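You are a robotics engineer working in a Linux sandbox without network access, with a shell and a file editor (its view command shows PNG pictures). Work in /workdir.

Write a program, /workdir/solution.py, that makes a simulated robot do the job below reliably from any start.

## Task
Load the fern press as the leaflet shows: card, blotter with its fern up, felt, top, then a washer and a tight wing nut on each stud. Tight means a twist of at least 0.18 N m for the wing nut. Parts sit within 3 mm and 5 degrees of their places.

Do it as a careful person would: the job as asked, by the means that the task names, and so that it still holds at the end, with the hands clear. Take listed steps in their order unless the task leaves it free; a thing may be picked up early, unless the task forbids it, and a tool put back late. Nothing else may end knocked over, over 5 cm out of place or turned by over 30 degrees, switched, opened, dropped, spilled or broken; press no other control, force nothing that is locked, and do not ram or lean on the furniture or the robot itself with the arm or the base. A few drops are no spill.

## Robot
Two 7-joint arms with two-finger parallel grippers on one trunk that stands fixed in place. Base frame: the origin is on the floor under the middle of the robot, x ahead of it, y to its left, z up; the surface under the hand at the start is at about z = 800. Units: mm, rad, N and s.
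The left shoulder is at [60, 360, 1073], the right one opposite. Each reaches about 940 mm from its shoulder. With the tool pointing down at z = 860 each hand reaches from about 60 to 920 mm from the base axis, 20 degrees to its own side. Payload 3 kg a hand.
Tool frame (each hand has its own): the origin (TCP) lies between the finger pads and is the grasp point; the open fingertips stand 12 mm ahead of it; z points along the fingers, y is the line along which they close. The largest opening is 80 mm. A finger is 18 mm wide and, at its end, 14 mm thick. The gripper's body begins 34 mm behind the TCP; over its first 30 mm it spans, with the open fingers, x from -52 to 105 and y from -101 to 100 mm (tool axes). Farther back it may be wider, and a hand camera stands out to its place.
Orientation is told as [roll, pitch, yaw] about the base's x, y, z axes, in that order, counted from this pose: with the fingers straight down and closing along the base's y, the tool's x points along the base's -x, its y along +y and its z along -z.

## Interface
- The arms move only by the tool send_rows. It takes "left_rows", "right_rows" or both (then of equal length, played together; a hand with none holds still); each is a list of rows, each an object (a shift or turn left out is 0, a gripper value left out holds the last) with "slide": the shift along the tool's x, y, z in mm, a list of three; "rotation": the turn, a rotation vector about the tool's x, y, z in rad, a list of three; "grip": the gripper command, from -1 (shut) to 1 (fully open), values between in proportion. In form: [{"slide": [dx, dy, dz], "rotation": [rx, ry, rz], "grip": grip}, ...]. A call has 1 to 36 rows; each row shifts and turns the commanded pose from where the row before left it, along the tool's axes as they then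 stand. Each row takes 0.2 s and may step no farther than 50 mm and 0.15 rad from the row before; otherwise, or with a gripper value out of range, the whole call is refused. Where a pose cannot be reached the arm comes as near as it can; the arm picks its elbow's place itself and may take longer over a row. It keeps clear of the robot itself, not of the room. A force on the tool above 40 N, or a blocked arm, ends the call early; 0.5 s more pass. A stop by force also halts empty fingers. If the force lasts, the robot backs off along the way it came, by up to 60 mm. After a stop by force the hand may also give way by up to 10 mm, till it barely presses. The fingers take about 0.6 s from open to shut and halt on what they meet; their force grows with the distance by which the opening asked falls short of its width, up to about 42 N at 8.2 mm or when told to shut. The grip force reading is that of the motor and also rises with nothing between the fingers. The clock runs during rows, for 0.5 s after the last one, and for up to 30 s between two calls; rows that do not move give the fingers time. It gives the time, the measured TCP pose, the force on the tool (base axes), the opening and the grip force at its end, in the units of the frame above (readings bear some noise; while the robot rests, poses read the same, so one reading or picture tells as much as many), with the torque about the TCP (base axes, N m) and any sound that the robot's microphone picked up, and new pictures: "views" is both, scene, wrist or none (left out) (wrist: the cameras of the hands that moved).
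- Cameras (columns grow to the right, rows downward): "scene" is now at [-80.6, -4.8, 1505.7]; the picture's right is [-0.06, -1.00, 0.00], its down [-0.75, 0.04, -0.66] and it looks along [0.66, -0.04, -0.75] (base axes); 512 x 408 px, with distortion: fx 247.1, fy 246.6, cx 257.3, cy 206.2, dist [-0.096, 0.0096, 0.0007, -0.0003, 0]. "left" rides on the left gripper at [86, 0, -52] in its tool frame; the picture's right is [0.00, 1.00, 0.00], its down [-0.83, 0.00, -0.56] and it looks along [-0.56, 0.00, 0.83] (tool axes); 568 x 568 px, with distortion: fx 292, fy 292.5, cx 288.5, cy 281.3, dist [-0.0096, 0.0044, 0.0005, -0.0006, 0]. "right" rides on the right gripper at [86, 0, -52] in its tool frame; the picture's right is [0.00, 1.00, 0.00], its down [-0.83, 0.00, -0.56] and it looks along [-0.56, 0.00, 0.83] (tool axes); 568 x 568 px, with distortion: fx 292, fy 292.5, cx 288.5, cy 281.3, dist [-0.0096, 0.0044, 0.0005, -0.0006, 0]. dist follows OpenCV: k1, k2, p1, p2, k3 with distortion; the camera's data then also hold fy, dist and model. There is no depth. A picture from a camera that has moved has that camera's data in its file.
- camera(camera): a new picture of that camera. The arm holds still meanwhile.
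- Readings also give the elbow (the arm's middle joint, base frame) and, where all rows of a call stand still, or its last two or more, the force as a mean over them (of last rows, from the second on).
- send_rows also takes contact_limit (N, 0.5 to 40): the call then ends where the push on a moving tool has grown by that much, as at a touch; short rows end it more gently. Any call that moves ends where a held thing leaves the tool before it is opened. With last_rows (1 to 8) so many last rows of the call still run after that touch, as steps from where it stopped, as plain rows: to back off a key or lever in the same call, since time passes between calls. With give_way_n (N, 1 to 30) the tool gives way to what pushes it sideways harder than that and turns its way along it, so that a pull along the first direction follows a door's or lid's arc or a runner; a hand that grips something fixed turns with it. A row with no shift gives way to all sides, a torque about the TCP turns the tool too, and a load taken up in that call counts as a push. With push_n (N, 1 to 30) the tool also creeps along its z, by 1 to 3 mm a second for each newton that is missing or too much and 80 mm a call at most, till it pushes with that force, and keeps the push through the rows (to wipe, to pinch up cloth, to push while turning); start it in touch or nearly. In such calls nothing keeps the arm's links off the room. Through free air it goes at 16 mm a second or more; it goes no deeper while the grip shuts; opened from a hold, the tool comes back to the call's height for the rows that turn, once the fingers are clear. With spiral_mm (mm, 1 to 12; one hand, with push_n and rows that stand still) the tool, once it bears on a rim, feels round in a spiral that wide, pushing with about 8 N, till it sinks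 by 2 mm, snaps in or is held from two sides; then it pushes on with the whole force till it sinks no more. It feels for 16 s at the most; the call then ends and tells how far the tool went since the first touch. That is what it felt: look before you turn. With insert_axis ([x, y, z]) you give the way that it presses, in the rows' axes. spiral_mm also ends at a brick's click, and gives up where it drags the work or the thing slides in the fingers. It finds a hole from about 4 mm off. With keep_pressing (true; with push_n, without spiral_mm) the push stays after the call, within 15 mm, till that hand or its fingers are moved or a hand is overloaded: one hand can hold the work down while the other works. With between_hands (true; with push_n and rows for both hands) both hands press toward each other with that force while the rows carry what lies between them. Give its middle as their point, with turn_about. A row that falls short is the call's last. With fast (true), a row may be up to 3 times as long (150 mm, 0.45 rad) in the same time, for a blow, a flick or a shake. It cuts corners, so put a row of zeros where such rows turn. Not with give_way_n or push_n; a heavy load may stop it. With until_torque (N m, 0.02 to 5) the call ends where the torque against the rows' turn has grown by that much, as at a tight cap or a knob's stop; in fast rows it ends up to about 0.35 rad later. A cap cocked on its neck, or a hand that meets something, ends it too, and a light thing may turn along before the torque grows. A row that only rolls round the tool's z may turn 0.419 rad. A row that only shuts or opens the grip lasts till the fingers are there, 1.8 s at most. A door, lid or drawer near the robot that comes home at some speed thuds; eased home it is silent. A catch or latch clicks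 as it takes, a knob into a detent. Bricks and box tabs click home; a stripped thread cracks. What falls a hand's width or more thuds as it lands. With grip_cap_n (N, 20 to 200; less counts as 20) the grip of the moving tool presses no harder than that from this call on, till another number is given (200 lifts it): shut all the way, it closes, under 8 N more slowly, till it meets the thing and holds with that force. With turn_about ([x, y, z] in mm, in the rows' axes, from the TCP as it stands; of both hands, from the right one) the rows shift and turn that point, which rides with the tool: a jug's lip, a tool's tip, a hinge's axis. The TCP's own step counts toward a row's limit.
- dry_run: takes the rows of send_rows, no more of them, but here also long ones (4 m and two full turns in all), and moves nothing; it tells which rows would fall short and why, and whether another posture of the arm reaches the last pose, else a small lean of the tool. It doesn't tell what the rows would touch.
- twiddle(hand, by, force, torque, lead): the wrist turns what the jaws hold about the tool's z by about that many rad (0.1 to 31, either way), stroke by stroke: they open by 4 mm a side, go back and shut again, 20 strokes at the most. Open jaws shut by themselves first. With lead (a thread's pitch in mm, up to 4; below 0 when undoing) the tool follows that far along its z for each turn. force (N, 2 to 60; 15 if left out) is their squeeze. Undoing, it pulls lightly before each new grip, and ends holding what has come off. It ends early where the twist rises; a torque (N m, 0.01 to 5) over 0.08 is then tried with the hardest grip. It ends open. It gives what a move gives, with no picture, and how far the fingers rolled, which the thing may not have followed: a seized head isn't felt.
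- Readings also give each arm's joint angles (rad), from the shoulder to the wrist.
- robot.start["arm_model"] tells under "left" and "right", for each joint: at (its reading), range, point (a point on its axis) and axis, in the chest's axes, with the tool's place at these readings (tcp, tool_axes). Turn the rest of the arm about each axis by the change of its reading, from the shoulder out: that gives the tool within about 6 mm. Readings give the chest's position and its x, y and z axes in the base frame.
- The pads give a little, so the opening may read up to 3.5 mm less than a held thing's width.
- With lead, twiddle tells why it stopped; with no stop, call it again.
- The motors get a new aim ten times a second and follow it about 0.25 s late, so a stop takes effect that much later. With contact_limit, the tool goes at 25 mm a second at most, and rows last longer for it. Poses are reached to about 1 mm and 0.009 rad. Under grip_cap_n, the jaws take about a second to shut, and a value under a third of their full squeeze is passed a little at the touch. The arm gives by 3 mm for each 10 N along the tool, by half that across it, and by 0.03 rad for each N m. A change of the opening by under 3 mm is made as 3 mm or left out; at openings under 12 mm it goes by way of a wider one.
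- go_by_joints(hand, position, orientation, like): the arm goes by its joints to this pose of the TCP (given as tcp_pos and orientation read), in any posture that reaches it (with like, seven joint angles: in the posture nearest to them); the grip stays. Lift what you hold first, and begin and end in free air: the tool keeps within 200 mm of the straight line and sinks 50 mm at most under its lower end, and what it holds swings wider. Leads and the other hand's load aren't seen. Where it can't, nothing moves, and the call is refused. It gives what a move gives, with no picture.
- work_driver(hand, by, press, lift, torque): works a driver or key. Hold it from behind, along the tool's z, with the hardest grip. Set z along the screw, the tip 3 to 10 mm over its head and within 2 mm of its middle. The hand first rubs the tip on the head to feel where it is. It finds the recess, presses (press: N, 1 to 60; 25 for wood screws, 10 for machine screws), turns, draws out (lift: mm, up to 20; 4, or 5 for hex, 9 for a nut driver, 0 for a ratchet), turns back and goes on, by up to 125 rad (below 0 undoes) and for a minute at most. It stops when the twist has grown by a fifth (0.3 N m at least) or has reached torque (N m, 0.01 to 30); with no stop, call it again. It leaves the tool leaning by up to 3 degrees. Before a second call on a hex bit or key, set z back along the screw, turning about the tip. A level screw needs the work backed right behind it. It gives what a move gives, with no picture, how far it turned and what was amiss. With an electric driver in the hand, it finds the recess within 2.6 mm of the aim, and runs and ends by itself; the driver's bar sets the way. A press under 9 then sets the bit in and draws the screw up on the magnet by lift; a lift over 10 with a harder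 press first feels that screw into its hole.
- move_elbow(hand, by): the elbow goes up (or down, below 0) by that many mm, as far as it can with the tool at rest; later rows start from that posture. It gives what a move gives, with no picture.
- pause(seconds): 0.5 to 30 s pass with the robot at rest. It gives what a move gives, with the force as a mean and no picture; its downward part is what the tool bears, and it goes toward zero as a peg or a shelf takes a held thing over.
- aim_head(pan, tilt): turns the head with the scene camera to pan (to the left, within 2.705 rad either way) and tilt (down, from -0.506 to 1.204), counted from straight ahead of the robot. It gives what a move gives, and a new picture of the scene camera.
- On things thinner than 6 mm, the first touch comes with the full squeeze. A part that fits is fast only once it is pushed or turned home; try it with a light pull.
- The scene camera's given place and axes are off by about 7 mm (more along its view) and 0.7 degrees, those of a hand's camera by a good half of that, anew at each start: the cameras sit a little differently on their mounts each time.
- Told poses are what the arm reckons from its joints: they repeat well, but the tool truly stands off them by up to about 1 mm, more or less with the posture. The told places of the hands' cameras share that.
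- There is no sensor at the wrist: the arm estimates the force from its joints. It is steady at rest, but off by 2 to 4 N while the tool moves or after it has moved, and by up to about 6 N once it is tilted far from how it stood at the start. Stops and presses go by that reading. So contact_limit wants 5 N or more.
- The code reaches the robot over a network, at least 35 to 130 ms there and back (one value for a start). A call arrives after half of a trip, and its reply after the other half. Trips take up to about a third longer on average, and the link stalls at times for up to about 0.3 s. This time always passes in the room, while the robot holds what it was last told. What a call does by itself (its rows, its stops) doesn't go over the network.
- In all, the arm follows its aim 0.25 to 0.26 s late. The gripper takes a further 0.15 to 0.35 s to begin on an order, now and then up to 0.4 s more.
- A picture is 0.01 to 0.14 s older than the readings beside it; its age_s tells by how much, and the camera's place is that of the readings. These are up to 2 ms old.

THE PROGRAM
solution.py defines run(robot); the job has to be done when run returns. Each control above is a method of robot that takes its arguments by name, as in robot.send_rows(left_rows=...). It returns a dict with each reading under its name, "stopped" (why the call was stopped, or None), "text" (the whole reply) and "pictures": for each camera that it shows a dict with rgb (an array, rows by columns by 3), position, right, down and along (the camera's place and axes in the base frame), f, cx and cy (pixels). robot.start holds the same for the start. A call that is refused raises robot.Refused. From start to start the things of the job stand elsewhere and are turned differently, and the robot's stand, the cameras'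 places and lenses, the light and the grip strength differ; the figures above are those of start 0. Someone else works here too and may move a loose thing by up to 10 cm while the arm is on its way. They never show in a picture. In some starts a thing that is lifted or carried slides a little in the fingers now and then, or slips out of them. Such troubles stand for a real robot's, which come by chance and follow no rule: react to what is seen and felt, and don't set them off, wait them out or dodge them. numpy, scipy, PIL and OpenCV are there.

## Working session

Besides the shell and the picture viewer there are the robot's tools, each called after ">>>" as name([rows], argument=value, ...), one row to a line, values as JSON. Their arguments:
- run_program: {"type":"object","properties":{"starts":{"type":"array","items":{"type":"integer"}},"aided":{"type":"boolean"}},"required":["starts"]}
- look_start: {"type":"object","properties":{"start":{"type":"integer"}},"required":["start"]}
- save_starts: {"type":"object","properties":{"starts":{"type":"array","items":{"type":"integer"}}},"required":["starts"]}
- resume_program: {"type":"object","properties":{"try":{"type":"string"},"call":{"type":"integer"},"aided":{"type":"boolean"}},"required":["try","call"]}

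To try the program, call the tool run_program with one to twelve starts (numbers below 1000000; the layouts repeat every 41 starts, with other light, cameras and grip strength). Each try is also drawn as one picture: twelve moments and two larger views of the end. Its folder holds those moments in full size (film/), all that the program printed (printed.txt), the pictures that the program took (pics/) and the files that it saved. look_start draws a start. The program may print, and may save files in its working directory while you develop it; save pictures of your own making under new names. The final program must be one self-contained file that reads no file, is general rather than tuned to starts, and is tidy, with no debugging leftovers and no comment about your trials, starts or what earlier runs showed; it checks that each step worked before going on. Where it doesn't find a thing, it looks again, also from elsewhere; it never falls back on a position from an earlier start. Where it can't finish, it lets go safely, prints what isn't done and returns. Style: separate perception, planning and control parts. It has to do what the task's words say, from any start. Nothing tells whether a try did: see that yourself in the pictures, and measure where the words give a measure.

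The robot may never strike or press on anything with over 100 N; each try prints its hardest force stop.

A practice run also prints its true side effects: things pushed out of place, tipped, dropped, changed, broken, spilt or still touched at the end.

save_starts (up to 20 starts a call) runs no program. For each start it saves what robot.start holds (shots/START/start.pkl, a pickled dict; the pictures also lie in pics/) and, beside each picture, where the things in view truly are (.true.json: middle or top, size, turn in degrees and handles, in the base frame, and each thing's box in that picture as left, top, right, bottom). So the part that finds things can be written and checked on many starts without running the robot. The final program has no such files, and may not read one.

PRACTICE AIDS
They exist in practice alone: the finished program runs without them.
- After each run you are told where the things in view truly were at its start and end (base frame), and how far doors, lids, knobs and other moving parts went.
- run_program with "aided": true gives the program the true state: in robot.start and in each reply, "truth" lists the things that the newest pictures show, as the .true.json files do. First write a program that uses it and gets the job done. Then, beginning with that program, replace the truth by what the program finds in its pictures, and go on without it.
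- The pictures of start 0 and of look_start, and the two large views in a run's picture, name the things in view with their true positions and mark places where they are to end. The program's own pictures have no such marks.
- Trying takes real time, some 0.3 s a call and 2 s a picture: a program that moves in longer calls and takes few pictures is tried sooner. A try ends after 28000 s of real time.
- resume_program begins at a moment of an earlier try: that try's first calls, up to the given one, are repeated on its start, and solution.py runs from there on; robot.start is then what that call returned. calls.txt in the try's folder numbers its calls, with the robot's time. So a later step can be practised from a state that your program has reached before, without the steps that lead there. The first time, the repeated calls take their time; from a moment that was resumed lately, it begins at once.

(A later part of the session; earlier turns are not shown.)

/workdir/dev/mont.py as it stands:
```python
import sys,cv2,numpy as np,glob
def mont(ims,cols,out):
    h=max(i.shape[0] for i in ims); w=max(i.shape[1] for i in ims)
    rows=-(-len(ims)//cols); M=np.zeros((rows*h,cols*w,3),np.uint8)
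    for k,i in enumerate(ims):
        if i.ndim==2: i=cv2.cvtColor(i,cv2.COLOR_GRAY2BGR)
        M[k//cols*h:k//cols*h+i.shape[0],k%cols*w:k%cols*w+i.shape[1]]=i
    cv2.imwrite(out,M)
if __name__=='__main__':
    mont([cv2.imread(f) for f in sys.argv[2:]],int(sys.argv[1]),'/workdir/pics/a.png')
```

```bash
cd /workdir; cat src/a_geometry.py src/b_vision.py
```

```text
"""Load the fern press: card, blotter, felt, top, four washers, four wing nuts.

The file has five parts: geometry, perception, planning, control and the job.
Lengths are in mm, angles in rad, all in the robot's base frame unless said.
"""
import itertools

import cv2
import numpy as np
from scipy import ndimage
from scipy.optimize import least_squares
from scipy.spatial.transform import Rotation

# =============================================================================
# Geometry
# =============================================================================

DEG = np.pi / 180
EX, EY, UP = np.eye(3)
TOOL_DOWN = np.diag([-1.0, 1.0, -1.0])      # tool axes with the fingers straight down
TIP = 12.0                                  # fingertips ahead of the TCP


def vec(*values):
    return np.array(values, float)


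def unit(v):
    return v / np.maximum(np.linalg.norm(v, axis=-1, keepdims=True), 1e-12)


def wrap(angle, period=2 * np.pi):
    return (angle + period / 2) % period - period / 2


def turn(rotation_vector):
    return cv2.Rodrigues(np.array(rotation_vector, float))[0]


def turn_vector(matrix):
    return Rotation.from_matrix(matrix).as_rotvec()


def heading(angle):
    return vec(np.cos(angle), np.sin(angle), 0)


def bearing(v):
    return np.arctan2(v[1], v[0])


def flat_distance(a, b):
    return np.hypot(a[0] - b[0], a[1] - b[1])


def swing_vector(a, b):
    """The shortest rotation that takes unit vector a to unit vector b."""
    axis = np.cross(a, b)
    return unit(axis) * np.arctan2(np.linalg.norm(axis), a @ b)


class Pose:
    """A frame: its origin p, and its axes as the columns of R."""

    def __init__(self, p=(0, 0, 0), R=np.eye(3)):
        self.p, self.R = np.array(p, float), np.array(R, float)

    @staticmethod
    def level(p, yaw):
        return Pose(p, turn(UP * yaw))

    def __call__(self, points):
        return np.asarray(points, float) @ self.R.T + self.p

    def __matmul__(self, other):
        return Pose(self(other.p), self.R @ other.R)

    def local(self, points):
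        return (np.asarray(points, float) - self.p) @ self.R

    def inverse(self):
        return Pose(-self.p @ self.R, self.R.T)

    def at(self, x, y, z):
        """The same axes at a point given in this frame."""
        return Pose(self((x, y, z)), self.R)

    def shifted(self, shift):
        return Pose(self.p + shift, self.R)

    def at_height(self, z):
        return Pose((self.p[0], self.p[1], z), self.R)

    def turned(self, rotation_vector, about=None):
        """Turned by a base-frame rotation about a point (its origin if none)."""
        about = self.p if about is None else about
        matrix = turn(rotation_vector)
        return Pose(about + matrix @ (self.p - about), matrix @ self.R)

    @property
    def yaw(self):
        return bearing(self.R[:, 0])

    @property
    def tilt(self):
        return np.arccos(np.clip(self.R[2, 2], -1, 1))


def tool_axes(yaw, lean=0.0, toward=0.0):
    """Fingers down and turned by yaw; then the wrist leans toward a bearing."""
    return turn(np.cross(UP, heading(toward)) * lean) @ turn(UP * yaw) @ TOOL_DOWN


def swing_and_yaw(axes):
    """Splits tool axes into the lean (a rotation vector) and the yaw before it."""
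    swing = swing_vector(-UP, axes[:, 2])
    return swing, bearing((turn(-swing) @ axes @ TOOL_DOWN)[:, 0])


class Box:
    """A block given by its x, y and z ranges in a frame."""

    def __init__(self, frame, *ranges):
        low, high = np.sort(ranges, 1).T
        self.pose, self.half = frame.at(*(low + high) / 2), (high - low) / 2

    def distance(self, points):
        """Below zero inside."""
        beyond = np.abs(self.pose.local(points)) - self.half
        return np.linalg.norm(np.maximum(beyond, 0), axis=-1) + np.minimum(beyond.max(-1), 0)

    def blocks(self, eye, points):
        """Whether it stands between the eye and each point."""
        origin = self.pose.local(eye)
        sight = self.pose.local(points) - origin + 1e-9
        first, second = (-self.half - origin) / sight, (self.half - origin) / sight
        enter, leave = np.minimum(first, second).max(-1), np.maximum(first, second).min(-1)
        return np.maximum(enter, 0) < np.minimum(leave, 1)

    def edge_points(self, spacing):
        points = []
        for axis in range(3):
            ticks = [(-h, h) for h in self.half]
            ticks[axis] = np.linspace(-1, 1, int(2 * self.half[axis] / spacing) + 2) * self.half[axis]
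            points.append(np.stack(np.meshgrid(*ticks), -1).reshape(-1, 3))
        return self.pose(np.vstack(points))


def rectangle(half_x, half_y, x=0.0, y=0.0):
    return np.array([(-1, -1), (1, -1), (1, 1), (-1, 1)]) * (half_x, half_y) + (x, y)


def patch(half_x, half_y, z=0.0, count=9):
    """A level grid of points."""
    ticks = np.linspace(-1, 1, count)
    return np.array([(x * half_x, y * half_y, z) for x in ticks for y in ticks])


# =============================================================================
# Perception: fitting edge models to pictures
# =============================================================================

class Shape:
    """Points on the edges of a solid, each with its tangent and its two faces' normals."""

    def __init__(self, *parts):
        self.rows = np.vstack([getattr(part, "rows", part) for part in parts])

    @staticmethod
    def edge(a, b, normal, other, spacing, smooth=False):
        """A smooth edge shows only where it is the outline."""
        a, b = np.asarray(a, float), np.asarray(b, float)
        count = max(1, round(np.linalg.norm(b - a) / spacing))
        return np.array([np.r_[a + (b - a) * (i + 0.5) / count, unit(b - a), normal, other, smooth]
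                         for i in range(count)])

    @staticmethod
    def prism(corners, low, high, spacing, foot=True, smooth=False):
        """An upright prism on a counter-clockwise polygon; without foot, its top rim alone."""
        flat = np.c_[corners, np.zeros(len(corners))]
        sides = unit(np.cross(np.roll(flat, -1, 0) - flat, UP))
        edges = []
        for a, b, side, before in zip(flat, np.roll(flat, -1, 0), sides, np.roll(sides, 1, 0)):
            edges.append(Shape.edge(a + UP * high, b + UP * high, UP, side, spacing))
            if foot:
                edges.append(Shape.edge(a + UP * low, b + UP * low, -UP, side, spacing))
                edges.append(Shape.edge(a + UP * low, a + UP * high, side, before, spacing, smooth))
        return Shape(*edges)

    @staticmethod
    def ring(radius, height, count=16, at=(0, 0), face=UP):
        spokes = [heading(angle) for angle in np.arange(count) * 2 * np.pi / count]
        return Shape([np.r_[vec(*at, height) + radius * spoke, np.cross(UP, spoke), face, spoke, 0]
                      for spoke in spokes])

    @staticmethod
    def barrel(radius, low, high, spacing, at=(0, 0), count=48):
        half = np.pi / count
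        return Shape(*[Shape.edge(vec(*at, low) + radius * heading(angle),
                                  vec(*at, high) + radius * heading(angle),
                                  heading(angle - half), heading(angle + half), spacing, True)
                       for angle in np.arange(count) * 2 * half])

    def seen_from(self, eye, pose):
        """The points that face the eye and their tangents, in the base frame."""
        sight = pose.local(eye) - self.rows[:, :3]
        first = np.sum(sight * self.rows[:, 6:9], 1) > 0
        second = np.sum(sight * self.rows[:, 9:12], 1) > 0
        rows = self.rows[np.where(self.rows[:, 12] > 0, first ^ second, first | second)]
        return pose(rows[:, :3]), rows[:, 3:6] @ pose.R.T


class Body:
    """A pose to be fitted. Slack tells how far each of its shifts and turns may be off."""

    def __init__(self, shape, pose, slack=(0,) * 6, in_front=False):
        self.shape, self.pose, self.slack = shape, pose, np.array(slack, float)
        self.expected, self.in_front = pose, in_front
        self.match = 0.0                # share of its visible edges found in the pictures

    def offset(self):
        return np.r_[self.pose.p - self.expected.p, turn_vector(self.pose.R @ self.expected.R.T)]


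class Camera:
    """What is learnt about one camera: how it sits on its mount, and its colour cast."""

    def __init__(self):
        self.mount = Body(None, Pose(), (5, 5, 5, 0.012, 0.012, 0.012))
        self.gains = np.ones(3)


class View:
    """One picture with its geometry. Screens are the boxes known to block the sight."""

    BINS = 12

    def __init__(self, picture, camera, tool=None, opening=0.0, screens=()):
        u, _, v = np.linalg.svd(np.c_[picture["right"], picture["down"], picture["along"]])
        self.told = Pose(picture["position"], u @ v)
        self.camera, self.tool, self.opening, self.screens = camera, tool, opening, list(screens)
        self.focus = vec(picture["f"], picture.get("fy", picture["f"]))
        self.centre = vec(picture["cx"], picture["cy"])
        self.distortion = np.array(picture.get("dist", np.zeros(5)), float)
        rgb = cv2.GaussianBlur(np.asarray(picture["rgb"], np.float32), (0, 0), 0.7)
        self.rgb = rgb * np.float32(120 / max(rgb.mean(), 1))
        self.clear = np.zeros(rgb.shape[:2], np.uint8)
        self.mask_own_hand()

    def mask_own_hand(self):
        self.clear[4:-4, 4:-4] = 1
        if self.tool is None:
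            return
        for side in (-1, 1):
            for section in FINGER_SECTIONS:
                points = [(x, side * (self.opening / 2 + y), z) for x in (-10, 10) for y, z in section]
                outline = cv2.convexHull(self.project(self.tool(points)).round().astype(np.int32))
                cv2.fillConvexPoly(self.clear, outline, 0)
        self.clear[int(self.project(self.tool((20, 0, -33)))[1]):] = 0

    @property
    def pose(self):
        return self.told @ self.camera.mount.pose

    def project(self, points):
        x, y, z = np.moveaxis(self.pose.local(points), -1, 0)
        z = np.maximum(z, 0.5 * np.hypot(x, y) + 1e-6)
        x, y = x / z, y / z
        k1, k2, p1, p2, k3 = self.distortion
        square = x * x + y * y
        scale = 1 + square * (k1 + square * (k2 + square * k3)) + 2 * (p1 * y + p2 * x)
        return np.stack([x * scale + p2 * square, y * scale + p1 * square], -1) * self.focus + self.centre

    def rays(self, pixels):
        plain = (np.reshape(pixels, (-1, 1, 2)) - self.centre) / self.focus
        plain = cv2.undistortPoints(plain, np.eye(3), self.distortion).reshape(-1, 2)
        return unit(np.c_[plain, np.ones(len(plain))] @ self.pose.R.T)

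    def on_level(self, pixels, z):
        rays = self.rays(pixels)
        return self.pose.p + rays * ((z - self.pose.p[2]) / np.minimum(rays[:, 2:], -1e-3))

    def scale_at(self, point):
        """Pixels for each mm at that point."""
        return self.focus[0] / np.linalg.norm(point - self.pose.p)

    def index(self, pixels):
        rows, columns = self.clear.shape
        return (np.clip(pixels[..., 1] + 0.5, 0, rows - 1).astype(int),
                np.clip(pixels[..., 0] + 0.5, 0, columns - 1).astype(int))

    def shows(self, points):
        shown = self.clear[self.index(self.project(points))] > 0
        for box in self.screens:
            shown &= ~box.blocks(self.pose.p, points)
        return shown

    def sample(self, pixels, image=None):
        pixels = np.asarray(pixels, np.float32)
        return cv2.remap(self.rgb if image is None else image, pixels[..., 0], pixels[..., 1],
                         cv2.INTER_CUBIC, borderMode=cv2.BORDER_REPLICATE)

    def tints(self, points=None):
        """Redness and yellowness (logs of R/G and G/B) of the picture, or of the points in view."""
        rgb = self.rgb if points is None else self.rgb[self.index(self.project(points[self.shows(points)]))]
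        return -np.diff(np.log(rgb * self.camera.gains + 6), axis=-1)

    def edge_map(self, spread, masked=True):
        """For each direction and pixel, how clearly an edge runs there, within spread pixels."""
        dx, dy = (cv2.Scharr(self.rgb, -1, *order) / 32 for order in ((1, 0), (0, 1)))
        xx, xy, yy = (dx * dx).sum(2), (dx * dy).sum(2), (dy * dy).sum(2)
        strength, direction = np.sqrt(np.hypot(yy - xx, 2 * xy)), np.arctan2(-2 * xy, yy - xx)
        disc = cv2.getStructuringElement(cv2.MORPH_ELLIPSE, (2 * spread + 1,) * 2)
        maps = []
        for angle in np.arange(self.BINS, dtype=np.float32) * 2 * np.pi / self.BINS:
            along = strength / (strength + 6) * np.maximum(np.cos(direction - angle), 0) ** 3
            maps.append(cv2.GaussianBlur(cv2.dilate(along, disc), (0, 0), 0.4 + 0.4 * spread))
        return np.where(self.clear | (not masked), maps, np.float32(0.25))

    def edges_near(self, points, tangents, reach):
        """Across each model edge: the normal, the distance to a picture edge, and its clearness."""
        pixels = self.project(points)
        along = unit(self.project(points + 0.05 * tangents) - pixels)
        normals = along[:, ::-1] * (-1, 1)
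        steps = np.arange(-np.ceil(4 * reach) - 3, np.ceil(4 * reach) + 4) / 2
        line = pixels[:, None] + normals[:, None] * steps[:, None]
        colours = sum(self.sample(line + along[:, None] * aside) for aside in (-1, 0, 1)) / 3
        slope = np.linalg.norm(colours[:, 2:] - colours[:, :-2], axis=2)
        before, middle, after, steps = slope[:, :-2], slope[:, 1:-1], slope[:, 2:], steps[2:-2]
        clearness = middle / (middle + 10) * ((middle > before) & (middle >= after) & (middle > 3))
        best = np.arange(len(points)), np.argmax(clearness * np.exp(-0.5 * (steps / reach) ** 2), 1)
        bend = np.minimum(before[best] - 2 * middle[best] + after[best], -1e-6)
        fine = np.clip((before[best] - after[best]) / bend, -1, 1) / 4
        return normals, steps[best[1]] + fine, clearness[best]


def adjust(pairs, reaches=(3, 2, 1.5, 1, 1), mounts=()):
    """Moves the bodies of (view, body) pairs, and camera mounts, till model and pictures agree."""
    free = list(dict.fromkeys([body for _, body in pairs] + list(mounts)))
    place = {body: slice(6 * i, 6 * i + 6) for i, body in enumerate(free)}
    slack = np.concatenate([body.slack for body in free])
    for reach in reaches:
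        matrix = np.eye(len(slack))
        pull = -np.concatenate([body.offset() for body in free]) / np.maximum(slack, 1e-6)
        hits = {body: [] for body in free}
        for view, body in pairs:
            eye = view.pose
            points, tangents = body.shape.seen_from(eye.p, body.pose)
            shown = view.shows(points) | body.in_front
            if shown.sum() < 4:
                continue
            points = points[shown]
            normals, misses, clearness = view.edges_near(points, tangents[shown], reach)
            moved = view.project(points[:, None] + 0.01 * np.eye(3)) - view.project(points)[:, None]
            rates = np.sum(moved * normals[:, None], 2) / 0.01
            jacobian = np.zeros((len(points), len(slack)))
            jacobian[:, place[body]] = np.c_[rates, np.cross(points - body.pose.p, rates)]
            if view.camera.mount in place:
                turns = np.cross(points - eye.p, rates)
                jacobian[:, place[view.camera.mount]] = -np.c_[rates @ eye.R, turns @ eye.R]
            jacobian *= slack
            weights = clearness / ((0.45 * reach) ** 2 + misses ** 2 * (1 + (misses / reach) ** 2))
            matrix += jacobian.T @ (jacobian * weights[:, None])
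            pull += jacobian.T @ (weights * misses)
            hits[body].extend((np.abs(misses) < 1.0) & (clearness > 0.3))
        step = slack * np.linalg.solve(matrix, pull)
        for body in free:
            body.pose = body.pose.turned(step[place[body]][3:]).shifted(step[place[body]][:3])
            body.match = np.sum(hits[body]) / max(len(hits[body]), 12)


def scan(view, shape, pose, radius, turns=(0.0,), count=3):
    """The poses that suit the picture best among level shifts and turns of this one."""
    spread = 1 if radius * view.scale_at(pose.p) < 60 or len(turns) == 1 else 2
    step = 1.6 * spread / view.scale_at(pose.p)
    ticks = np.arange(-np.ceil(radius / step), np.ceil(radius / step) + 1) * step
    shifts = np.array([(x, y, 0) for x in ticks for y in ticks if np.hypot(x, y) < radius + step])
    edge_map, scores = view.edge_map(spread), []
    for angle in turns:
        points, tangents = shape.seen_from(view.pose.p, pose.turned(UP * angle))
        every = max(1, len(points) // 50)
        points = points[::every] + shifts[:, None]
        pixels = view.project(points)
        along = view.project(points + tangents[::every]) - pixels
        bins = np.round(np.arctan2(along[..., 1], along[..., 0]) / np.pi * view.BINS).astype(int)
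        scores.append(edge_map[(bins % view.BINS, *view.index(pixels))].mean(1))
    angles, scores = np.take(turns, np.argmax(scores, 0)), np.max(scores, 0)
    poses = []
    while len(poses) < count and scores.max() > 0:
        best = np.argmax(scores)
        poses.append(pose.turned(UP * angles[best]).shifted(shifts[best]))
        scores[np.linalg.norm(shifts - shifts[best], axis=1) < 3 * step] = 0
    return poses


def fit(views, shape, poses, slack):
    """Fits the shape from each of the poses; the bodies come best first."""
    bodies = [Body(shape, pose, slack) for pose in poses]
    for body in bodies:
        adjust([(view, body) for view in views])
    return sorted(bodies, key=lambda body: -body.match)
```

```bash
cd /workdir; cat src/c_parts.py src/d_kin.py src/f_control.py
```

```text
# =============================================================================
# Perception: the things of this job
# =============================================================================

TABLE_GUESS = 800.0
MAT_HALF, MAT_THICKNESS = (149.7, 309.6), 9.3
PRESS_HALF, BASE_THICKNESS, TOP_THICKNESS = 75.0, 16.1, 12.0
STUDS, STUD_RADIUS, STUD_HEIGHT = rectangle(60, 60), 3.0, 58.2
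HANDLE_HALF, HANDLE_HEIGHT, SPACER_HEIGHT = (50, 10), 20.0, 14.0
SHEET_HALF, SHEET_CUT = 70.0, 27.0
SHEETS = {"card": 4.0, "blotter": 4.0, "felt": 6.0}             # thickness, in loading order
WASHER_RADIUS, WASHER_THICKNESS, RAIL_HEIGHT = 10.0, 2.0, 8.0

# Sections through a finger as (distance outward from its pad, tool z).
FINGER_SECTIONS = (((-1.5, 10), (15.5, 10), (15.5, -8), (-1.5, -8)),
                   ((8, -7), (16, -7), (28, -23), (28, -34), (16, -34)))

LEVEL_SLACK = (6, 6, 0, 0, 0, 0.08)
LOOSE_SLACK = (6, 6, 4, 0, 0, 0.08)


def finger_shape(opening):
    edges = []
    for side in (-1, 1):
        for line in (((9.5, -5), (9.5, 7)), ((14.5, -5), (14.5, 7)), ((2, 9.1), (8, 9.1)),
                     ((10, 9.1), (13, 9.1))):
            ends = [(8.8, side * (opening / 2 + y), z) for y, z in line]
            edges.append(Shape.edge(*ends, EX, EX, 1.0))
    return Shape(*edges)


def stud_shape(low, at=(0, 0)):
    return Shape(Shape.barrel(STUD_RADIUS - 0.15, low, STUD_HEIGHT - 1, (STUD_HEIGHT - low) / 7, at),
                 Shape.ring(2.1, STUD_HEIGHT, 10, at))


MAT = Shape.prism(rectangle(*MAT_HALF), 0, 0, 15, foot=False)
BASE = Shape(Shape.prism(rectangle(74.7, 74.7), 0, BASE_THICKNESS, 8, foot=False),
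             *[stud_shape(BASE_THICKNESS + 6, at) for at in STUDS])
TOP = Shape(Shape.prism(rectangle(PRESS_HALF, PRESS_HALF), 0, TOP_THICKNESS, 9),
            *[Shape.ring(3.4, TOP_THICKNESS, 12, at) for at in STUDS])
WASHER = Shape(Shape.ring(WASHER_RADIUS, WASHER_THICKNESS, 28), Shape.ring(3.45, WASHER_THICKNESS, 12))


def level_picture(view, image, frame, half_x, half_y, step):
    """The image as seen from straight above the frame's level, rows along x and columns along y."""
    x, y = np.meshgrid(np.arange(-half_x, half_x + 1, step), np.arange(-half_y, half_y + 1, step),
                       indexing="ij")
    points = frame(np.stack([x, y, 0 * x], -1))
    return view.sample(view.project(points), np.float32(image)), points


def find_board(view):
    """The mat, roughly: a rectangle that is cooler in colour than the wood around it."""
    middle = Pose((550, 0, TABLE_GUESS + MAT_THICKNESS))
    warmth, points = level_picture(view, view.tints().sum(-1), middle, 560, 800, 4)
    wood = np.median(warmth[len(warmth) // 3:-len(warmth) // 4])
    warm = np.tanh((warmth - wood + 0.22) / 0.08)
    ticks = np.arange(-100, 101) * 4.0
    grid = np.stack(np.meshgrid(ticks, ticks, [0], indexing="ij"), -1)[:, :, 0]
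    best, board = 0.45, None
    for yaw in np.arange(-44, 45, 2) * DEG:
        outside = (np.abs(Pose.level((0, 0, 0), yaw).local(grid)[..., :2]) - MAT_HALF).max(-1)
        kernel = outside * np.exp(-0.5 * (outside / 20) ** 2)
        scores = cv2.filter2D(warm, -1, kernel / np.abs(kernel).sum(), borderType=cv2.BORDER_CONSTANT)
        if scores.max() > best:
            best, board = scores.max(), Pose.level(points.reshape(-1, 3)[scores.argmax()], yaw)
    return board


def seat_camera(views):
    """A first estimate of a hand camera's mount, from where it sees its own fingers."""
    mount, view = views[0].camera.mount, views[0]
    mount.pose = Pose()
    points, tangents = finger_shape(view.opening).seen_from(view.pose.p, view.tool)
    shifts = np.array(list(itertools.product(np.arange(-14, 14.1, 0.6), repeat=2)))
    shifts = np.vstack([np.c_[shifts, np.full(len(shifts), z)] for z in np.arange(-19, 19.1, 0.8)])
    along = view.project(points + tangents) - view.project(points)
    bins = np.round(np.arctan2(along[:, 1], along[:, 0]) / np.pi * View.BINS).astype(int) % View.BINS
    steady = np.mean([each.edge_map(1, masked=False) for each in views], 0)
    scores = steady[(bins, *view.index(view.project(points - (shifts @ view.pose.R.T)[:, None])))]
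    mount.pose = Pose(shifts[np.argmax(scores.mean(1))])


def locate(views, shape, pose, radius, spin=0.0, slack=LEVEL_SLACK):
    """The best fit of a shape within a level distance and turn of the pose."""
    size = np.linalg.norm(shape.rows[:, :2], axis=1).max()
    steps = int(np.ceil(spin * size * views[0].scale_at(pose.p) / 5))
    turns = np.linspace(-spin, spin, 2 * steps + 1)
    return fit(views, shape, scan(views[0], shape, pose, radius, turns), slack)[0]


def calibrate(views, base_guess):
    """Finds a hand camera's mount from several views of the press base; returns the base."""
    seat_camera(views)
    mount = views[0].camera.mount
    marks = []
    for view in views:
        view.mask_own_hand()
        seen = locate([view], BASE, base_guess, 48, 5 * DEG, (6, 6, 4, 0.01, 0.01, 0.08))
        if seen.match > 0.6:
            base_guess = seen.pose
            marks.append((view, view.project(seen.pose(BASE.rows[::40, :3]))))
    if len(marks) < 3:
        return None
    fingers = views[0].tool(finger_shape(views[0].opening).rows[:, :3])
    finger_marks = views[0].project(fingers)

    def place(x):
        mount.pose = Pose(x[:3], turn(x[3:6] / 200))
        return base_guess.shifted(x[6:9]).turned(UP * x[9] / 200)

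    def misses(x):
        points = place(x)(BASE.rows[::40, :3])
        return np.concatenate([view.project(points) - pixels for view, pixels in marks]
                              + [views[0].project(fingers) - finger_marks]).ravel()

    solution = least_squares(misses, np.r_[mount.pose.p, np.zeros(7)], loss="soft_l1").x
    return Body(BASE, place(solution), LOOSE_SLACK)


def refine_calibration(views, bodies):
    """Adjusts the mounts and the bodies together, to the fingers and the bodies' edges."""
    fingers = [(view, Body(finger_shape(view.opening), view.tool, (0.1, 0.1, 0.1, 0, 0, 0), True))
               for view in views]
    adjust(fingers + [(view, body) for view in views for body in bodies], (2.5, 2, 1.5, 1.5, 1, 1, 1),
           [view.camera.mount for view in views])


MAT_TINT = vec(-0.14, 0.02)


def balance_colours(views, board):
    """Sets a camera's gains so that the mat takes its usual colour."""
    views[0].camera.gains = np.ones(3)
    bare = board(patch(12, 280, count=15) - 60 * EX)
    red, yellow = np.median(np.vstack([view.tints(bare) for view in views]), 0) - MAT_TINT
    views[0].camera.gains = np.exp([-red, 0, yellow])


class ArmModel:
    """Kinematics of one arm, to foresee what it reaches and how its wrist must roll."""

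    def __init__(self, start, name):
        model = start["arm_model"][name]
        chest = Pose(start["chest position"], np.transpose(start["chest axes"]))
        self.rest = np.array(model["at"])
        self.low, self.high = np.transpose(model["range"])
        self.points = chest(model["point"])
        self.axes = unit(np.array(model["axis"]) @ chest.R.T)
        self.tool = chest @ Pose(model["tcp"], np.transpose(model["tool_axes"]))
        self.shoulder = self.points[0]
        self.sense = np.sign(self.axes[0][2])       # of the first joint about the vertical

    def forward(self, joints):
        """The tool's pose and the Jacobian (m and rad) at these joint angles."""
        R, p = np.eye(3), np.zeros(3)
        points, axes = [], []
        for point, axis, angle in zip(self.points, self.axes, joints - self.rest):
            points.append(R @ point + p)
            axes.append(R @ axis)
            R = R @ turn(axis * angle)
            p = points[-1] - R @ point
        tool = Pose(p, R) @ self.tool
        return tool, np.vstack([np.cross(axes, tool.p - points).T / 1000, np.transpose(axes)])

    def solve(self, pose):
        """Elbow-up joint angles for a pose, and the room (rad) left to the nearest limit."""
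        side = bearing(pose.p - self.shoulder)
        roll = self.sense * (side - swing_and_yaw(pose.R)[1])
        joints = vec(self.sense * side, 0, 0, 2.2, 0, 0.9, roll)
        for _ in range(40):
            tool, jacobian = self.forward(joints)
            error = np.r_[(pose.p - tool.p) / 1000, turn_vector(pose.R @ tool.R.T)]
            if np.abs(error).max() < 5e-4:
                break
            inverse = jacobian.T @ np.linalg.inv(jacobian @ jacobian.T + 2e-4 * np.eye(6))
            inward = np.clip(joints, self.low + 0.35, self.high - 0.35) - joints
            inward[6] = 0
            step = inverse @ error + 0.5 * (inward - inverse @ jacobian @ inward)
            joints = joints + step / max(1, np.abs(step).max() / 0.35)
        else:
            return joints, -1.0
        middle = (self.low[6] + self.high[6]) / 2
        joints[6] = middle + wrap(joints[6] - middle)
        stretch = joints[3] - 0.6                   # the elbow is straight near 0.47
        return joints, min(np.min(joints - self.low), np.min(self.high - joints), stretch)

    def room(self, pose):
        return self.solve(pose)[1]

    def unwound_yaw(self, pose, roll=None):
        """The pose's yaw, counted so that the last joint stays within its range."""
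        roll = self.solve(pose)[0][6] if roll is None else roll
        expected = bearing(pose.p - self.shoulder) - self.sense * roll
        return expected + wrap(swing_and_yaw(pose.R)[1] - expected)


# =============================================================================
# Control
# =============================================================================

class Setback(Exception):
    """A step did not work out; the job may look again and retry it."""


class Link:
    """Passes calls to the robot and keeps its newest readings."""

    def __init__(self, robot):
        self.robot = robot
        self.readings = dict(robot.start)

    def call(self, control, **arguments):
        try:
            reply = getattr(self.robot, control)(**arguments)
        except self.robot.Refused as refusal:
            raise Setback(f"{control} was refused: {refusal}") from None
        self.readings.update(reply)
        return reply


class Arm:
    """Moves one hand through poses given in the base frame."""

    def __init__(self, link, name):
        self.link, self.name = link, name
        self.model = ArmModel(link.readings, name)
        self.aim = self.pose            # where the last row left the commanded pose

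    def reading(self, what):
        return np.array(self.link.readings[f"{self.name}_{what}"], float)

    @property
    def pose(self):
        axes = Rotation.from_euler("xyz", self.reading("orientation")).as_matrix()
        return Pose(self.reading("tcp_pos"), axes @ TOOL_DOWN)

    @property
    def opening(self):
        return float(self.reading("opening"))

    @property
    def force(self):
        return self.reading("ft_force")

    @property
    def roll(self):
        return self.reading("joint angles")[6]

    def play(self, poses, opening=None, **options):
        """One row for each pose. Returns why the robot stopped early, or None."""
        for first in range(0, len(poses), 36):
            batch, rows, last = poses[first:first + 36], [], self.aim
            for pose in batch:
                rows.append({"slide": last.local(pose.p).tolist(),
                             "rotation": turn_vector(last.R.T @ pose.R).round(7).tolist()})
                last = pose
            if opening is not None:
                rows[0]["grip"] = float(np.clip(opening / 40 - 1, -1, 1))
            stopped = self.link.call("send_rows", **{f"{self.name}_rows": rows}, **options)["stopped"]
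            self.aim = last
            if stopped or np.linalg.norm(self.pose.p - last.p) > 12:
                self.aim = self.pose
                return stopped or "the pose is out of reach"
        return None

    def route(self, goals, step, twist):
        """Poses one row apart along straight lines through the goals."""
        poses, begin = [], self.aim
        yaw = self.model.unwound_yaw(begin, self.roll)
        for goal in goals:
            swing, (swing_end, yaw_end) = swing_and_yaw(begin.R)[0], swing_and_yaw(goal.R)
            spin = wrap(yaw_end - yaw)
            if abs(spin) > 0.3:
                spin = self.model.unwound_yaw(goal) - yaw
            bend = np.linalg.norm(swing_end - swing)
            count = int(np.ceil(max(np.linalg.norm(goal.p - begin.p) / step,
                                    np.hypot(abs(spin) + 0.5 * bend, bend) / twist, 1e-6)))
            for s in np.arange(1, count + 1) / count:
                axes = turn(swing + s * (swing_end - swing)) @ tool_axes(yaw + s * spin)
                poses.append(Pose(begin.p + s * (goal.p - begin.p), axes))
            begin, yaw = goal, yaw + spin
        return poses

    def move(self, *goals, step=45.0, twist=0.145, opening=None, rest=0):
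        """Through free air; raises a Setback where the hand does not get there."""
        poses = self.route(goals, step, twist)
        stopped = self.play(poses + poses[-1:] * rest, opening)
        if stopped:
            raise Setback(stopped)
        miss = self.pose.p - self.aim.p
        twisted = turn_vector(self.pose.R @ self.aim.R.T)
        share = 1.0 if np.linalg.norm(miss) > 3.5 or np.linalg.norm(twisted) > 0.025 else 0.2
        self.aim = self.aim.turned(share * twisted).shifted(share * miss)

    def probe(self, goal, step=1.0, limit=8.0):
        """Creeps toward the goal; tells whether it touched something on the way."""
        return bool(self.play(self.route([goal], step, 0.1), contact_limit=limit))

    def grip(self, opening, force=None):
        """Sets the opening and waits for the fingers; returns the opening reached."""
        options = {} if force is None else {"grip_cap_n": force}
        self.play([self.aim], opening, **options)
        return self.opening

    def wait(self, rows=1):
        self.play([self.aim] * rows)
```

```bash
cd /workdir; cat dev/aid.py dev/e3.py dev/e5.py dev/off.py dev/show.py
```

```text
import pickle, time
class Rec:
    def __init__(s,link): s.link=link; s.log=[]; s.T=[]; s.merge(link.readings.get('truth') or []); s.t0=time.time()
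    def pic(s,c,tag=''):
        r=s.link.call('camera',camera=c); s.merge(r.get('truth') or [])
        s.log.append(dict(tag=tag,cam=c,pic=r['pictures'][c],read={k:v for k,v in s.link.readings.items() if k not in('pictures','arm_model','truth')},truth=r.get('truth')))
        return r
    def merge(s,new):
        names={t['name'] for t in new}
        s.T=list(new)+[dict(t,old=1) for t in s.T if t['name'] not in names and t['name'] not in('washer','wing nut')]
    def get(s,name,near=None):
        o=[t for t in s.T if name in t['name'] and 'size' in t]
        if near is not None: o=sorted(o,key=lambda t:flat_distance(t['centre'],near))
        return o
    def say(s,tag,*names,near=None):
        print(f"{s.link.readings['clock']:.0f}s/{time.time()-s.t0:.0f}",tag,*[(t['name'][-8:],[int(x) for x in t['centre']],int(t['yaw']),t['tilt'],*(['OLD'] if 'old' in t else [])) for n in names for t in s.get(n,near)[:1]])
    def pose(s,name,z,near=None):
        t=s.get(name,near)[0]; return Pose.level(vec(*t['centre'][:2],z),(t['yaw']+90)*DEG)
    def save(s): pickle.dump(s.log,open('log.pkl','wb'))
def look_pose(target,dist,R):
    return Pose(np.asarray(target,float)-R@vec(-.561,0,.828)*dist-R@vec(86,0,-52),R)
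def st(a,tag=''): print('  ',tag,a.name,a.pose.p,'miss',np.round(a.pose.p-a.aim.p,1),'F',a.force,'T',a.reading('torque'),'op',a.opening,'q',np.round(a.reading('joint angles'),2))

def run(robot):
    import sys,traceback
    np.set_printoptions(suppress=True,linewidth=200)
    sys.stdout=open('out.txt','w',buffering=1)
    link=Link(robot); rec=Rec(link); print(list(robot.start))
    call=link.call
    def logged(c,**k):
        r=call(c,**k); x=[l for l in r['text'].split('\n') if not l.startswith(('left_','right_','clock','chest','head','taken','left joints','right joints'))]
        if x: print('   !!',c,x)
        return r
    link.call=logged
    try: body(link,rec)
    except Exception: traceback.print_exc(limit=-2,file=sys.stdout)
    finally: rec.save()
def body(link,rec):
    L,R=Arm(link,'left'),Arm(link,'right')
    park={L:Pose((400,470,1130),tool_axes(0)),R:Pose((400,-470,1130),tool_axes(0))}
    for a in(L,R): a.move(a.aim.at_height(max(a.aim.p[2],1130)),park[a])
    rec.pic('scene','scene'); B=rec.pose('press base',809).at(-45,0,0)
    for a,s in((L,1),(R,-1)):
        for tgt,z,yaw in(((20,120*s,0),1080,0),((45,100*s,16),1000,-75*s),((30,20*s,16),990,70*s),((20,0,16),930,0)):
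            ax=tool_axes(yaw*DEG); t=B(tgt)
            a.move(look_pose(t,(z+52-t[2])/.828,ax),rest=1); rec.pic(a.name,'cal')
        a.move(a.aim.at_height(1020))
        if a is L: a.move(park[a])
    level=825
    for name,x,th in(('card',115,4),('blotter',5,4),('felt',60,6)):
        rec.pic('scene'); base=rec.pose('press base',level); rec.say('before',name,'press base')
        flip=-1 if name=='blotter' else 1
        d=15
        g=Pose(B((x,-215,140-d+TIP)),tool_axes(flip*90*DEG))
        R.move(g.at_height(1020),opening=40); R.move(g.at_height(1000),rest=1); rec.pic('right','pre '+name)
        R.move(g,step=15); R.grip(0); st(R,'gripped')
        R.move(g.shifted(UP*30),step=10); rec.pic('right','held '+name); rec.say('lifted',name)
        def lay(theta,phi,w,dd,piv):
            ax=base.R@turn(-EY*(90*DEG-theta))@tool_axes(90*DEG)
            E=base((piv-140*np.cos(phi),0,140*np.sin(phi)))
            return Pose(E-ax[:,1]*w/2+ax[:,2]*(dd-TIP),ax)
        piv=66 if th==4 else 65
        p0=lay(33*DEG,33*DEG,th,d,piv)
        up=g.shifted(UP*155)
        R.move(up,Pose(base((-20,0,0)),tool_axes(90*DEG)).at_height(up.p[2]),p0.shifted(UP*60),step=35); st(R,'above'); print(np.round(R.model.solve(R.aim)[0],2))
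        obs=look_pose(base((0,0,10)),270,tool_axes(-90*DEG,5*DEG,90*DEG))
        L.move(obs,rest=1); rec.pic('left','obs '+name); rec.say('above',name,'press base')
        R.move(p0.shifted(UP*1.0),step=10); st(R,'down'); rec.pic('left','down '+name); rec.say('down',name,'press base')
        R.grip(30); 
        ph=np.arcsin(23/140)
        R.move(*[lay((33+27*s)*DEG,28*DEG+(ph-28*DEG)*s,30,d,piv+(67.5-piv)*s**3) for s in np.linspace(1/8,1,8)]); st(R,'low');rec.pic('left','low '+name); rec.say('low',name,'press base')
        R.move(R.aim.shifted(-base.R[:,0]*18),step=4)
        L.move(park[L]); R.move(R.aim.shifted(vec(-10,0,40)),look_pose(base((-10,0,0)),190,tool_axes(0)),opening=80,rest=1); rec.pic('right','laid '+name); rec.say('laid',name,'press base')
        R.move(R.aim.at_height(1020))
        level+=th
    R.move(park[R])
    rec.pic('scene'); top=rec.pose('press top',835); base=rec.pose('press base',level)
    g=Pose(top((0,0,TIP+4)),tool_axes(top.yaw))
    L.move(g.at_height(950),rest=1); rec.pic('left','pre top'); rec.say('pre','press top')
    L.move(g,step=20,opening=45); L.grip(0); st(L,'top')
    L.move(g.shifted(UP*65),step=15)
    e=Pose(base((0,0,12+TIP+4)),tool_axes(base.yaw))
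    L.move(e.shifted(UP*49),e.shifted(UP*36),step=25,rest=1); rec.pic('left','held top'); rec.say('over','press top','press base')
    R.move(look_pose(base((0,0,10)),240,tool_axes(70*DEG,15*DEG,-110*DEG)),rest=1); rec.pic('right','obs top')
    print(L.probe(e.shifted(-UP*3),step=1.5,limit=6)); st(L,'top down'); rec.pic('right','down top'); rec.say('down','press top','press base')
    L.grip(45); L.move(L.aim.shifted(UP*70)); rec.pic('left','on top'); rec.say('top laid','press top','press base')
    for a,s in((L,1),(R,-1)):
        o=R if a is L else L
        o.move(o.aim.at_height(1000),park[o])
        for wy,sx in((75,60),(25,-60)):
            w=B((-100,wy*s,8)); g=Pose(w+UP*(TIP-2.5),tool_axes(-s*90*DEG))
            a.move(g.at_height(930),g.shifted(UP*35),opening=36,rest=1); rec.pic(a.name,'pre washer'); rec.say('pre','washer',near=w)
            a.move(g,step=10); a.grip(0); st(a,'washer')
            base=rec.pose('press base',867) if rec.get('press base') else base.at_height(867)
            e=Pose(base((sx,60*s,TIP-2.5)),g.R)
            a.move(g.at_height(900),e.at_height(900),e.shifted(UP*6),step=25,rest=1); rec.pic(a.name,'held washer'); rec.say('over','washer','press base',near=e.p)
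            print(a.probe(e.shifted(-UP*12),step=1)); st(a,'washer down')
            a.grip(30); a.move(a.aim.at_height(910)); rec.pic(a.name,'on washer'); rec.say('done','washer','press base',near=e.p)
def body(link,rec):
    L=Arm(link,'left'); a=Arm(link,'right'); c_=a.name
    B=Pose.level((630,0,809.3),0)
    def basepose(z): rec.pic('scene'); return rec.pose('press base',z)
    L.move(L.aim.at_height(1000),Pose((400,470,1130),tool_axes(0)))
    a.move(Pose((564,-224,900),tool_axes(0)),opening=50); rec.pic(c_,'nut'); rec.say('nut','nut',near=(564,-224))
    ax=tool_axes(196*DEG); axis=heading(16*DEG)
    g=Pose(vec(564,-224,809.3+TIP+1)+axis*2.5,ax); bottom=g.local(vec(564,-224,816.3)-axis*9.5)
    a.move(g.shifted(UP*70)); rec.pic(c_,'pre nut'); a.move(g,step=10); a.grip(0,20); st(a,'nut'); a.move(g.shifted(UP*100),step=20); rec.pic(c_,'held nut'); rec.say('held','nut',near=g.p)
    base=basepose(851.5); spot=base((0,-50,0))
    ax=tool_axes(-90*DEG,80*DEG,-90*DEG); f=Pose(spot+UP*1.2-ax@bottom,ax)
    a.move(Pose(f.p,tool_axes(-90*DEG)).at_height(960),f.at_height(960)); st(a,'leaned'); print(a.model.solve(f)); a.move(f.shifted(UP*6),step=20); rec.pic('scene','leaned'); a.probe(f.shifted(-UP*1),step=1); st(a,'stand'); rec.pic(c_,'stand nut'); rec.say('held','nut',near=spot)
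    a.grip(50,200); a.move(f.at_height(940)); rec.pic(c_,'stood nut'); rec.say('stood','nut',near=spot)
    n=rec.pose('nut',851.5,spot)
    g=Pose(n.p+UP*(TIP+1.5),tool_axes(0)); a.move(g.at_height(940),g.shifted(UP*40),opening=30); rec.pic(c_,'pre up nut'); a.move(g,step=10); a.grip(0); st(a,'boss')
    base=basepose(867); e=Pose(base((-60,60,TIP+1.5)),tool_axes(135*DEG))
    a.move(g.at_height(900),e.at_height(900),e.shifted(UP*5),step=25,rest=1); rec.pic(a.name,'held up nut'); rec.say('over','nut','washer','press base',near=e.p)
    d=rec.pose('washer',0,e.p).p-rec.pose('nut',0,e.p).p; e=e.shifted(d); a.move(e.shifted(UP*3),rest=1); rec.pic(a.name,'held up nut'); rec.say('over','nut','washer',near=e.p)
    a.probe(e.shifted(-UP*12),step=1); st(a,'nut down')
    for k in range(17):
        p=a.aim.p.copy(); a.move(Pose(p,tool_axes(135*DEG))) if k==0 else 0; a.aim=Pose(p,tool_axes(135*DEG))
        r=a.play([Pose(p-UP*.5*i/8,tool_axes(135*DEG-np.pi*i/8)) for i in range(1,9)],until_torque=.25); st(a,f'stroke {k} {a.pose.yaw/DEG:.0f}')
        if k%4==0 or r: rec.pic('scene'); rec.pic(c_,'screw'); rec.say('screw','nut','press base','press top',near=e.p)
        if r: return
        a.grip(46); a.play([Pose(p-UP*.5,tool_axes(135*DEG-np.pi*i/8)) for i in range(7,-1,-1)]); a.grip(0)
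import sys,pickle,glob,time,os
sys.path.insert(0,'/workdir/dev'); sys.path.insert(0,'/workdir')
from mont import mont
for _f in sorted(glob.glob('/workdir/src/*.py')): exec(compile(open(_f).read(),_f,'exec'))
np.set_printoptions(suppress=True,linewidth=200,precision=2)
def loadlog(r): return pickle.load(open(f'/workdir/runs/{r}/log.pkl','rb'))
def mkview(e,cams):
    h=e['cam']; tool=None; op=0
    if h!='scene': tool=Pose(e['read'][h+'_tcp_pos'],Rotation.from_euler('xyz',e['read'][h+'_orientation']).as_matrix()@TOOL_DOWN); op=e['read'][h+'_opening']
    v=View(e['pic'],cams[h],tool,op); v.e=e; return v
def draw(v,bodies,zoom=2,around=None,size=None):
    im=cv2.resize(v.e['pic']['rgb'][...,::-1],None,fx=zoom,fy=zoom,interpolation=cv2.INTER_CUBIC).copy()
    for b in bodies:
        P,T=b.shape.seen_from(v.pose.p,b.pose); s=v.shows(P)|(b.pose is v.tool)|b.in_front
        if not s.any(): continue
        n,m,c=v.edges_near(P[s],T[s],1)
        for u,mm,cc in zip(v.project(P[s]),m,c):
            cv2.circle(im,tuple((((u+.5)*zoom-.5)*16).astype(int).tolist()),20,(0,255,0) if abs(mm)<1 and cc>.3 else (0,0,255),-1,cv2.LINE_AA,4)
    if around is not None:
        c=(v.project(np.array(around,float))+.5)*zoom
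        im=cv2.getRectSubPix(im,size,tuple(np.round(c)-.5))
    return im
def ortho(v,o,ex,ey,n,m):
    i,j=np.meshgrid(np.arange(n)-n//2,np.arange(m)-m//2)
    uv=v.project(np.asarray(o)+i[...,None]*np.asarray(ex)+j[...,None]*np.asarray(ey)).astype(np.float32)
    return cv2.remap(v.e['pic']['rgb'][...,::-1].copy(),uv[...,0],uv[...,1],cv2.INTER_CUBIC)
def label(im,t): im=im.copy(); cv2.putText(im,str(t),(3,14),0,.5,(0,0,255),1); return im
def calibrated(s,run=None):
    L=loadlog(run or f'009_start{s}'); cams={h:Camera() for h in('left','right','scene')}
    C=pickle.load(open(f'/workdir/runs/009_start{s}/cal.pkl','rb')); B=Pose(**C[1]).at_height(809.3)
    for h in cams: cams[h].mount.pose=Pose(**C[0][h])
    cal=[mkview(e,cams) for e in (loadlog(f'009_start{s}') if run else L) if e['tag']=='cal']
    if 'balance_colours' in globals(): balance_colours(cal[:4],B); balance_colours(cal[4:],B)
    return L,cams,B,cal
import sys,pickle,cv2; sys.path.insert(0,'/workdir/dev')
from mont import mont
# show.py run cols scale tag...
L=pickle.load(open(f'/workdir/runs/{sys.argv[1]}/log.pkl','rb')); f=float(sys.argv[3]); ims=[]
for i,e in enumerate(L):
    if any(t==str(i) or (not t.isdigit() and e['tag'].startswith(t)) for t in sys.argv[4:]):
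        im=cv2.resize(e['pic']['rgb'][...,::-1],None,fx=f,fy=f,interpolation=cv2.INTER_AREA).copy()
        cv2.putText(im,f"{i} {e['tag']}",(3,14),0,.5,(0,0,255),1); ims.append(im)
mont(ims,int(sys.argv[2]),'/workdir/pics/a.png')
```

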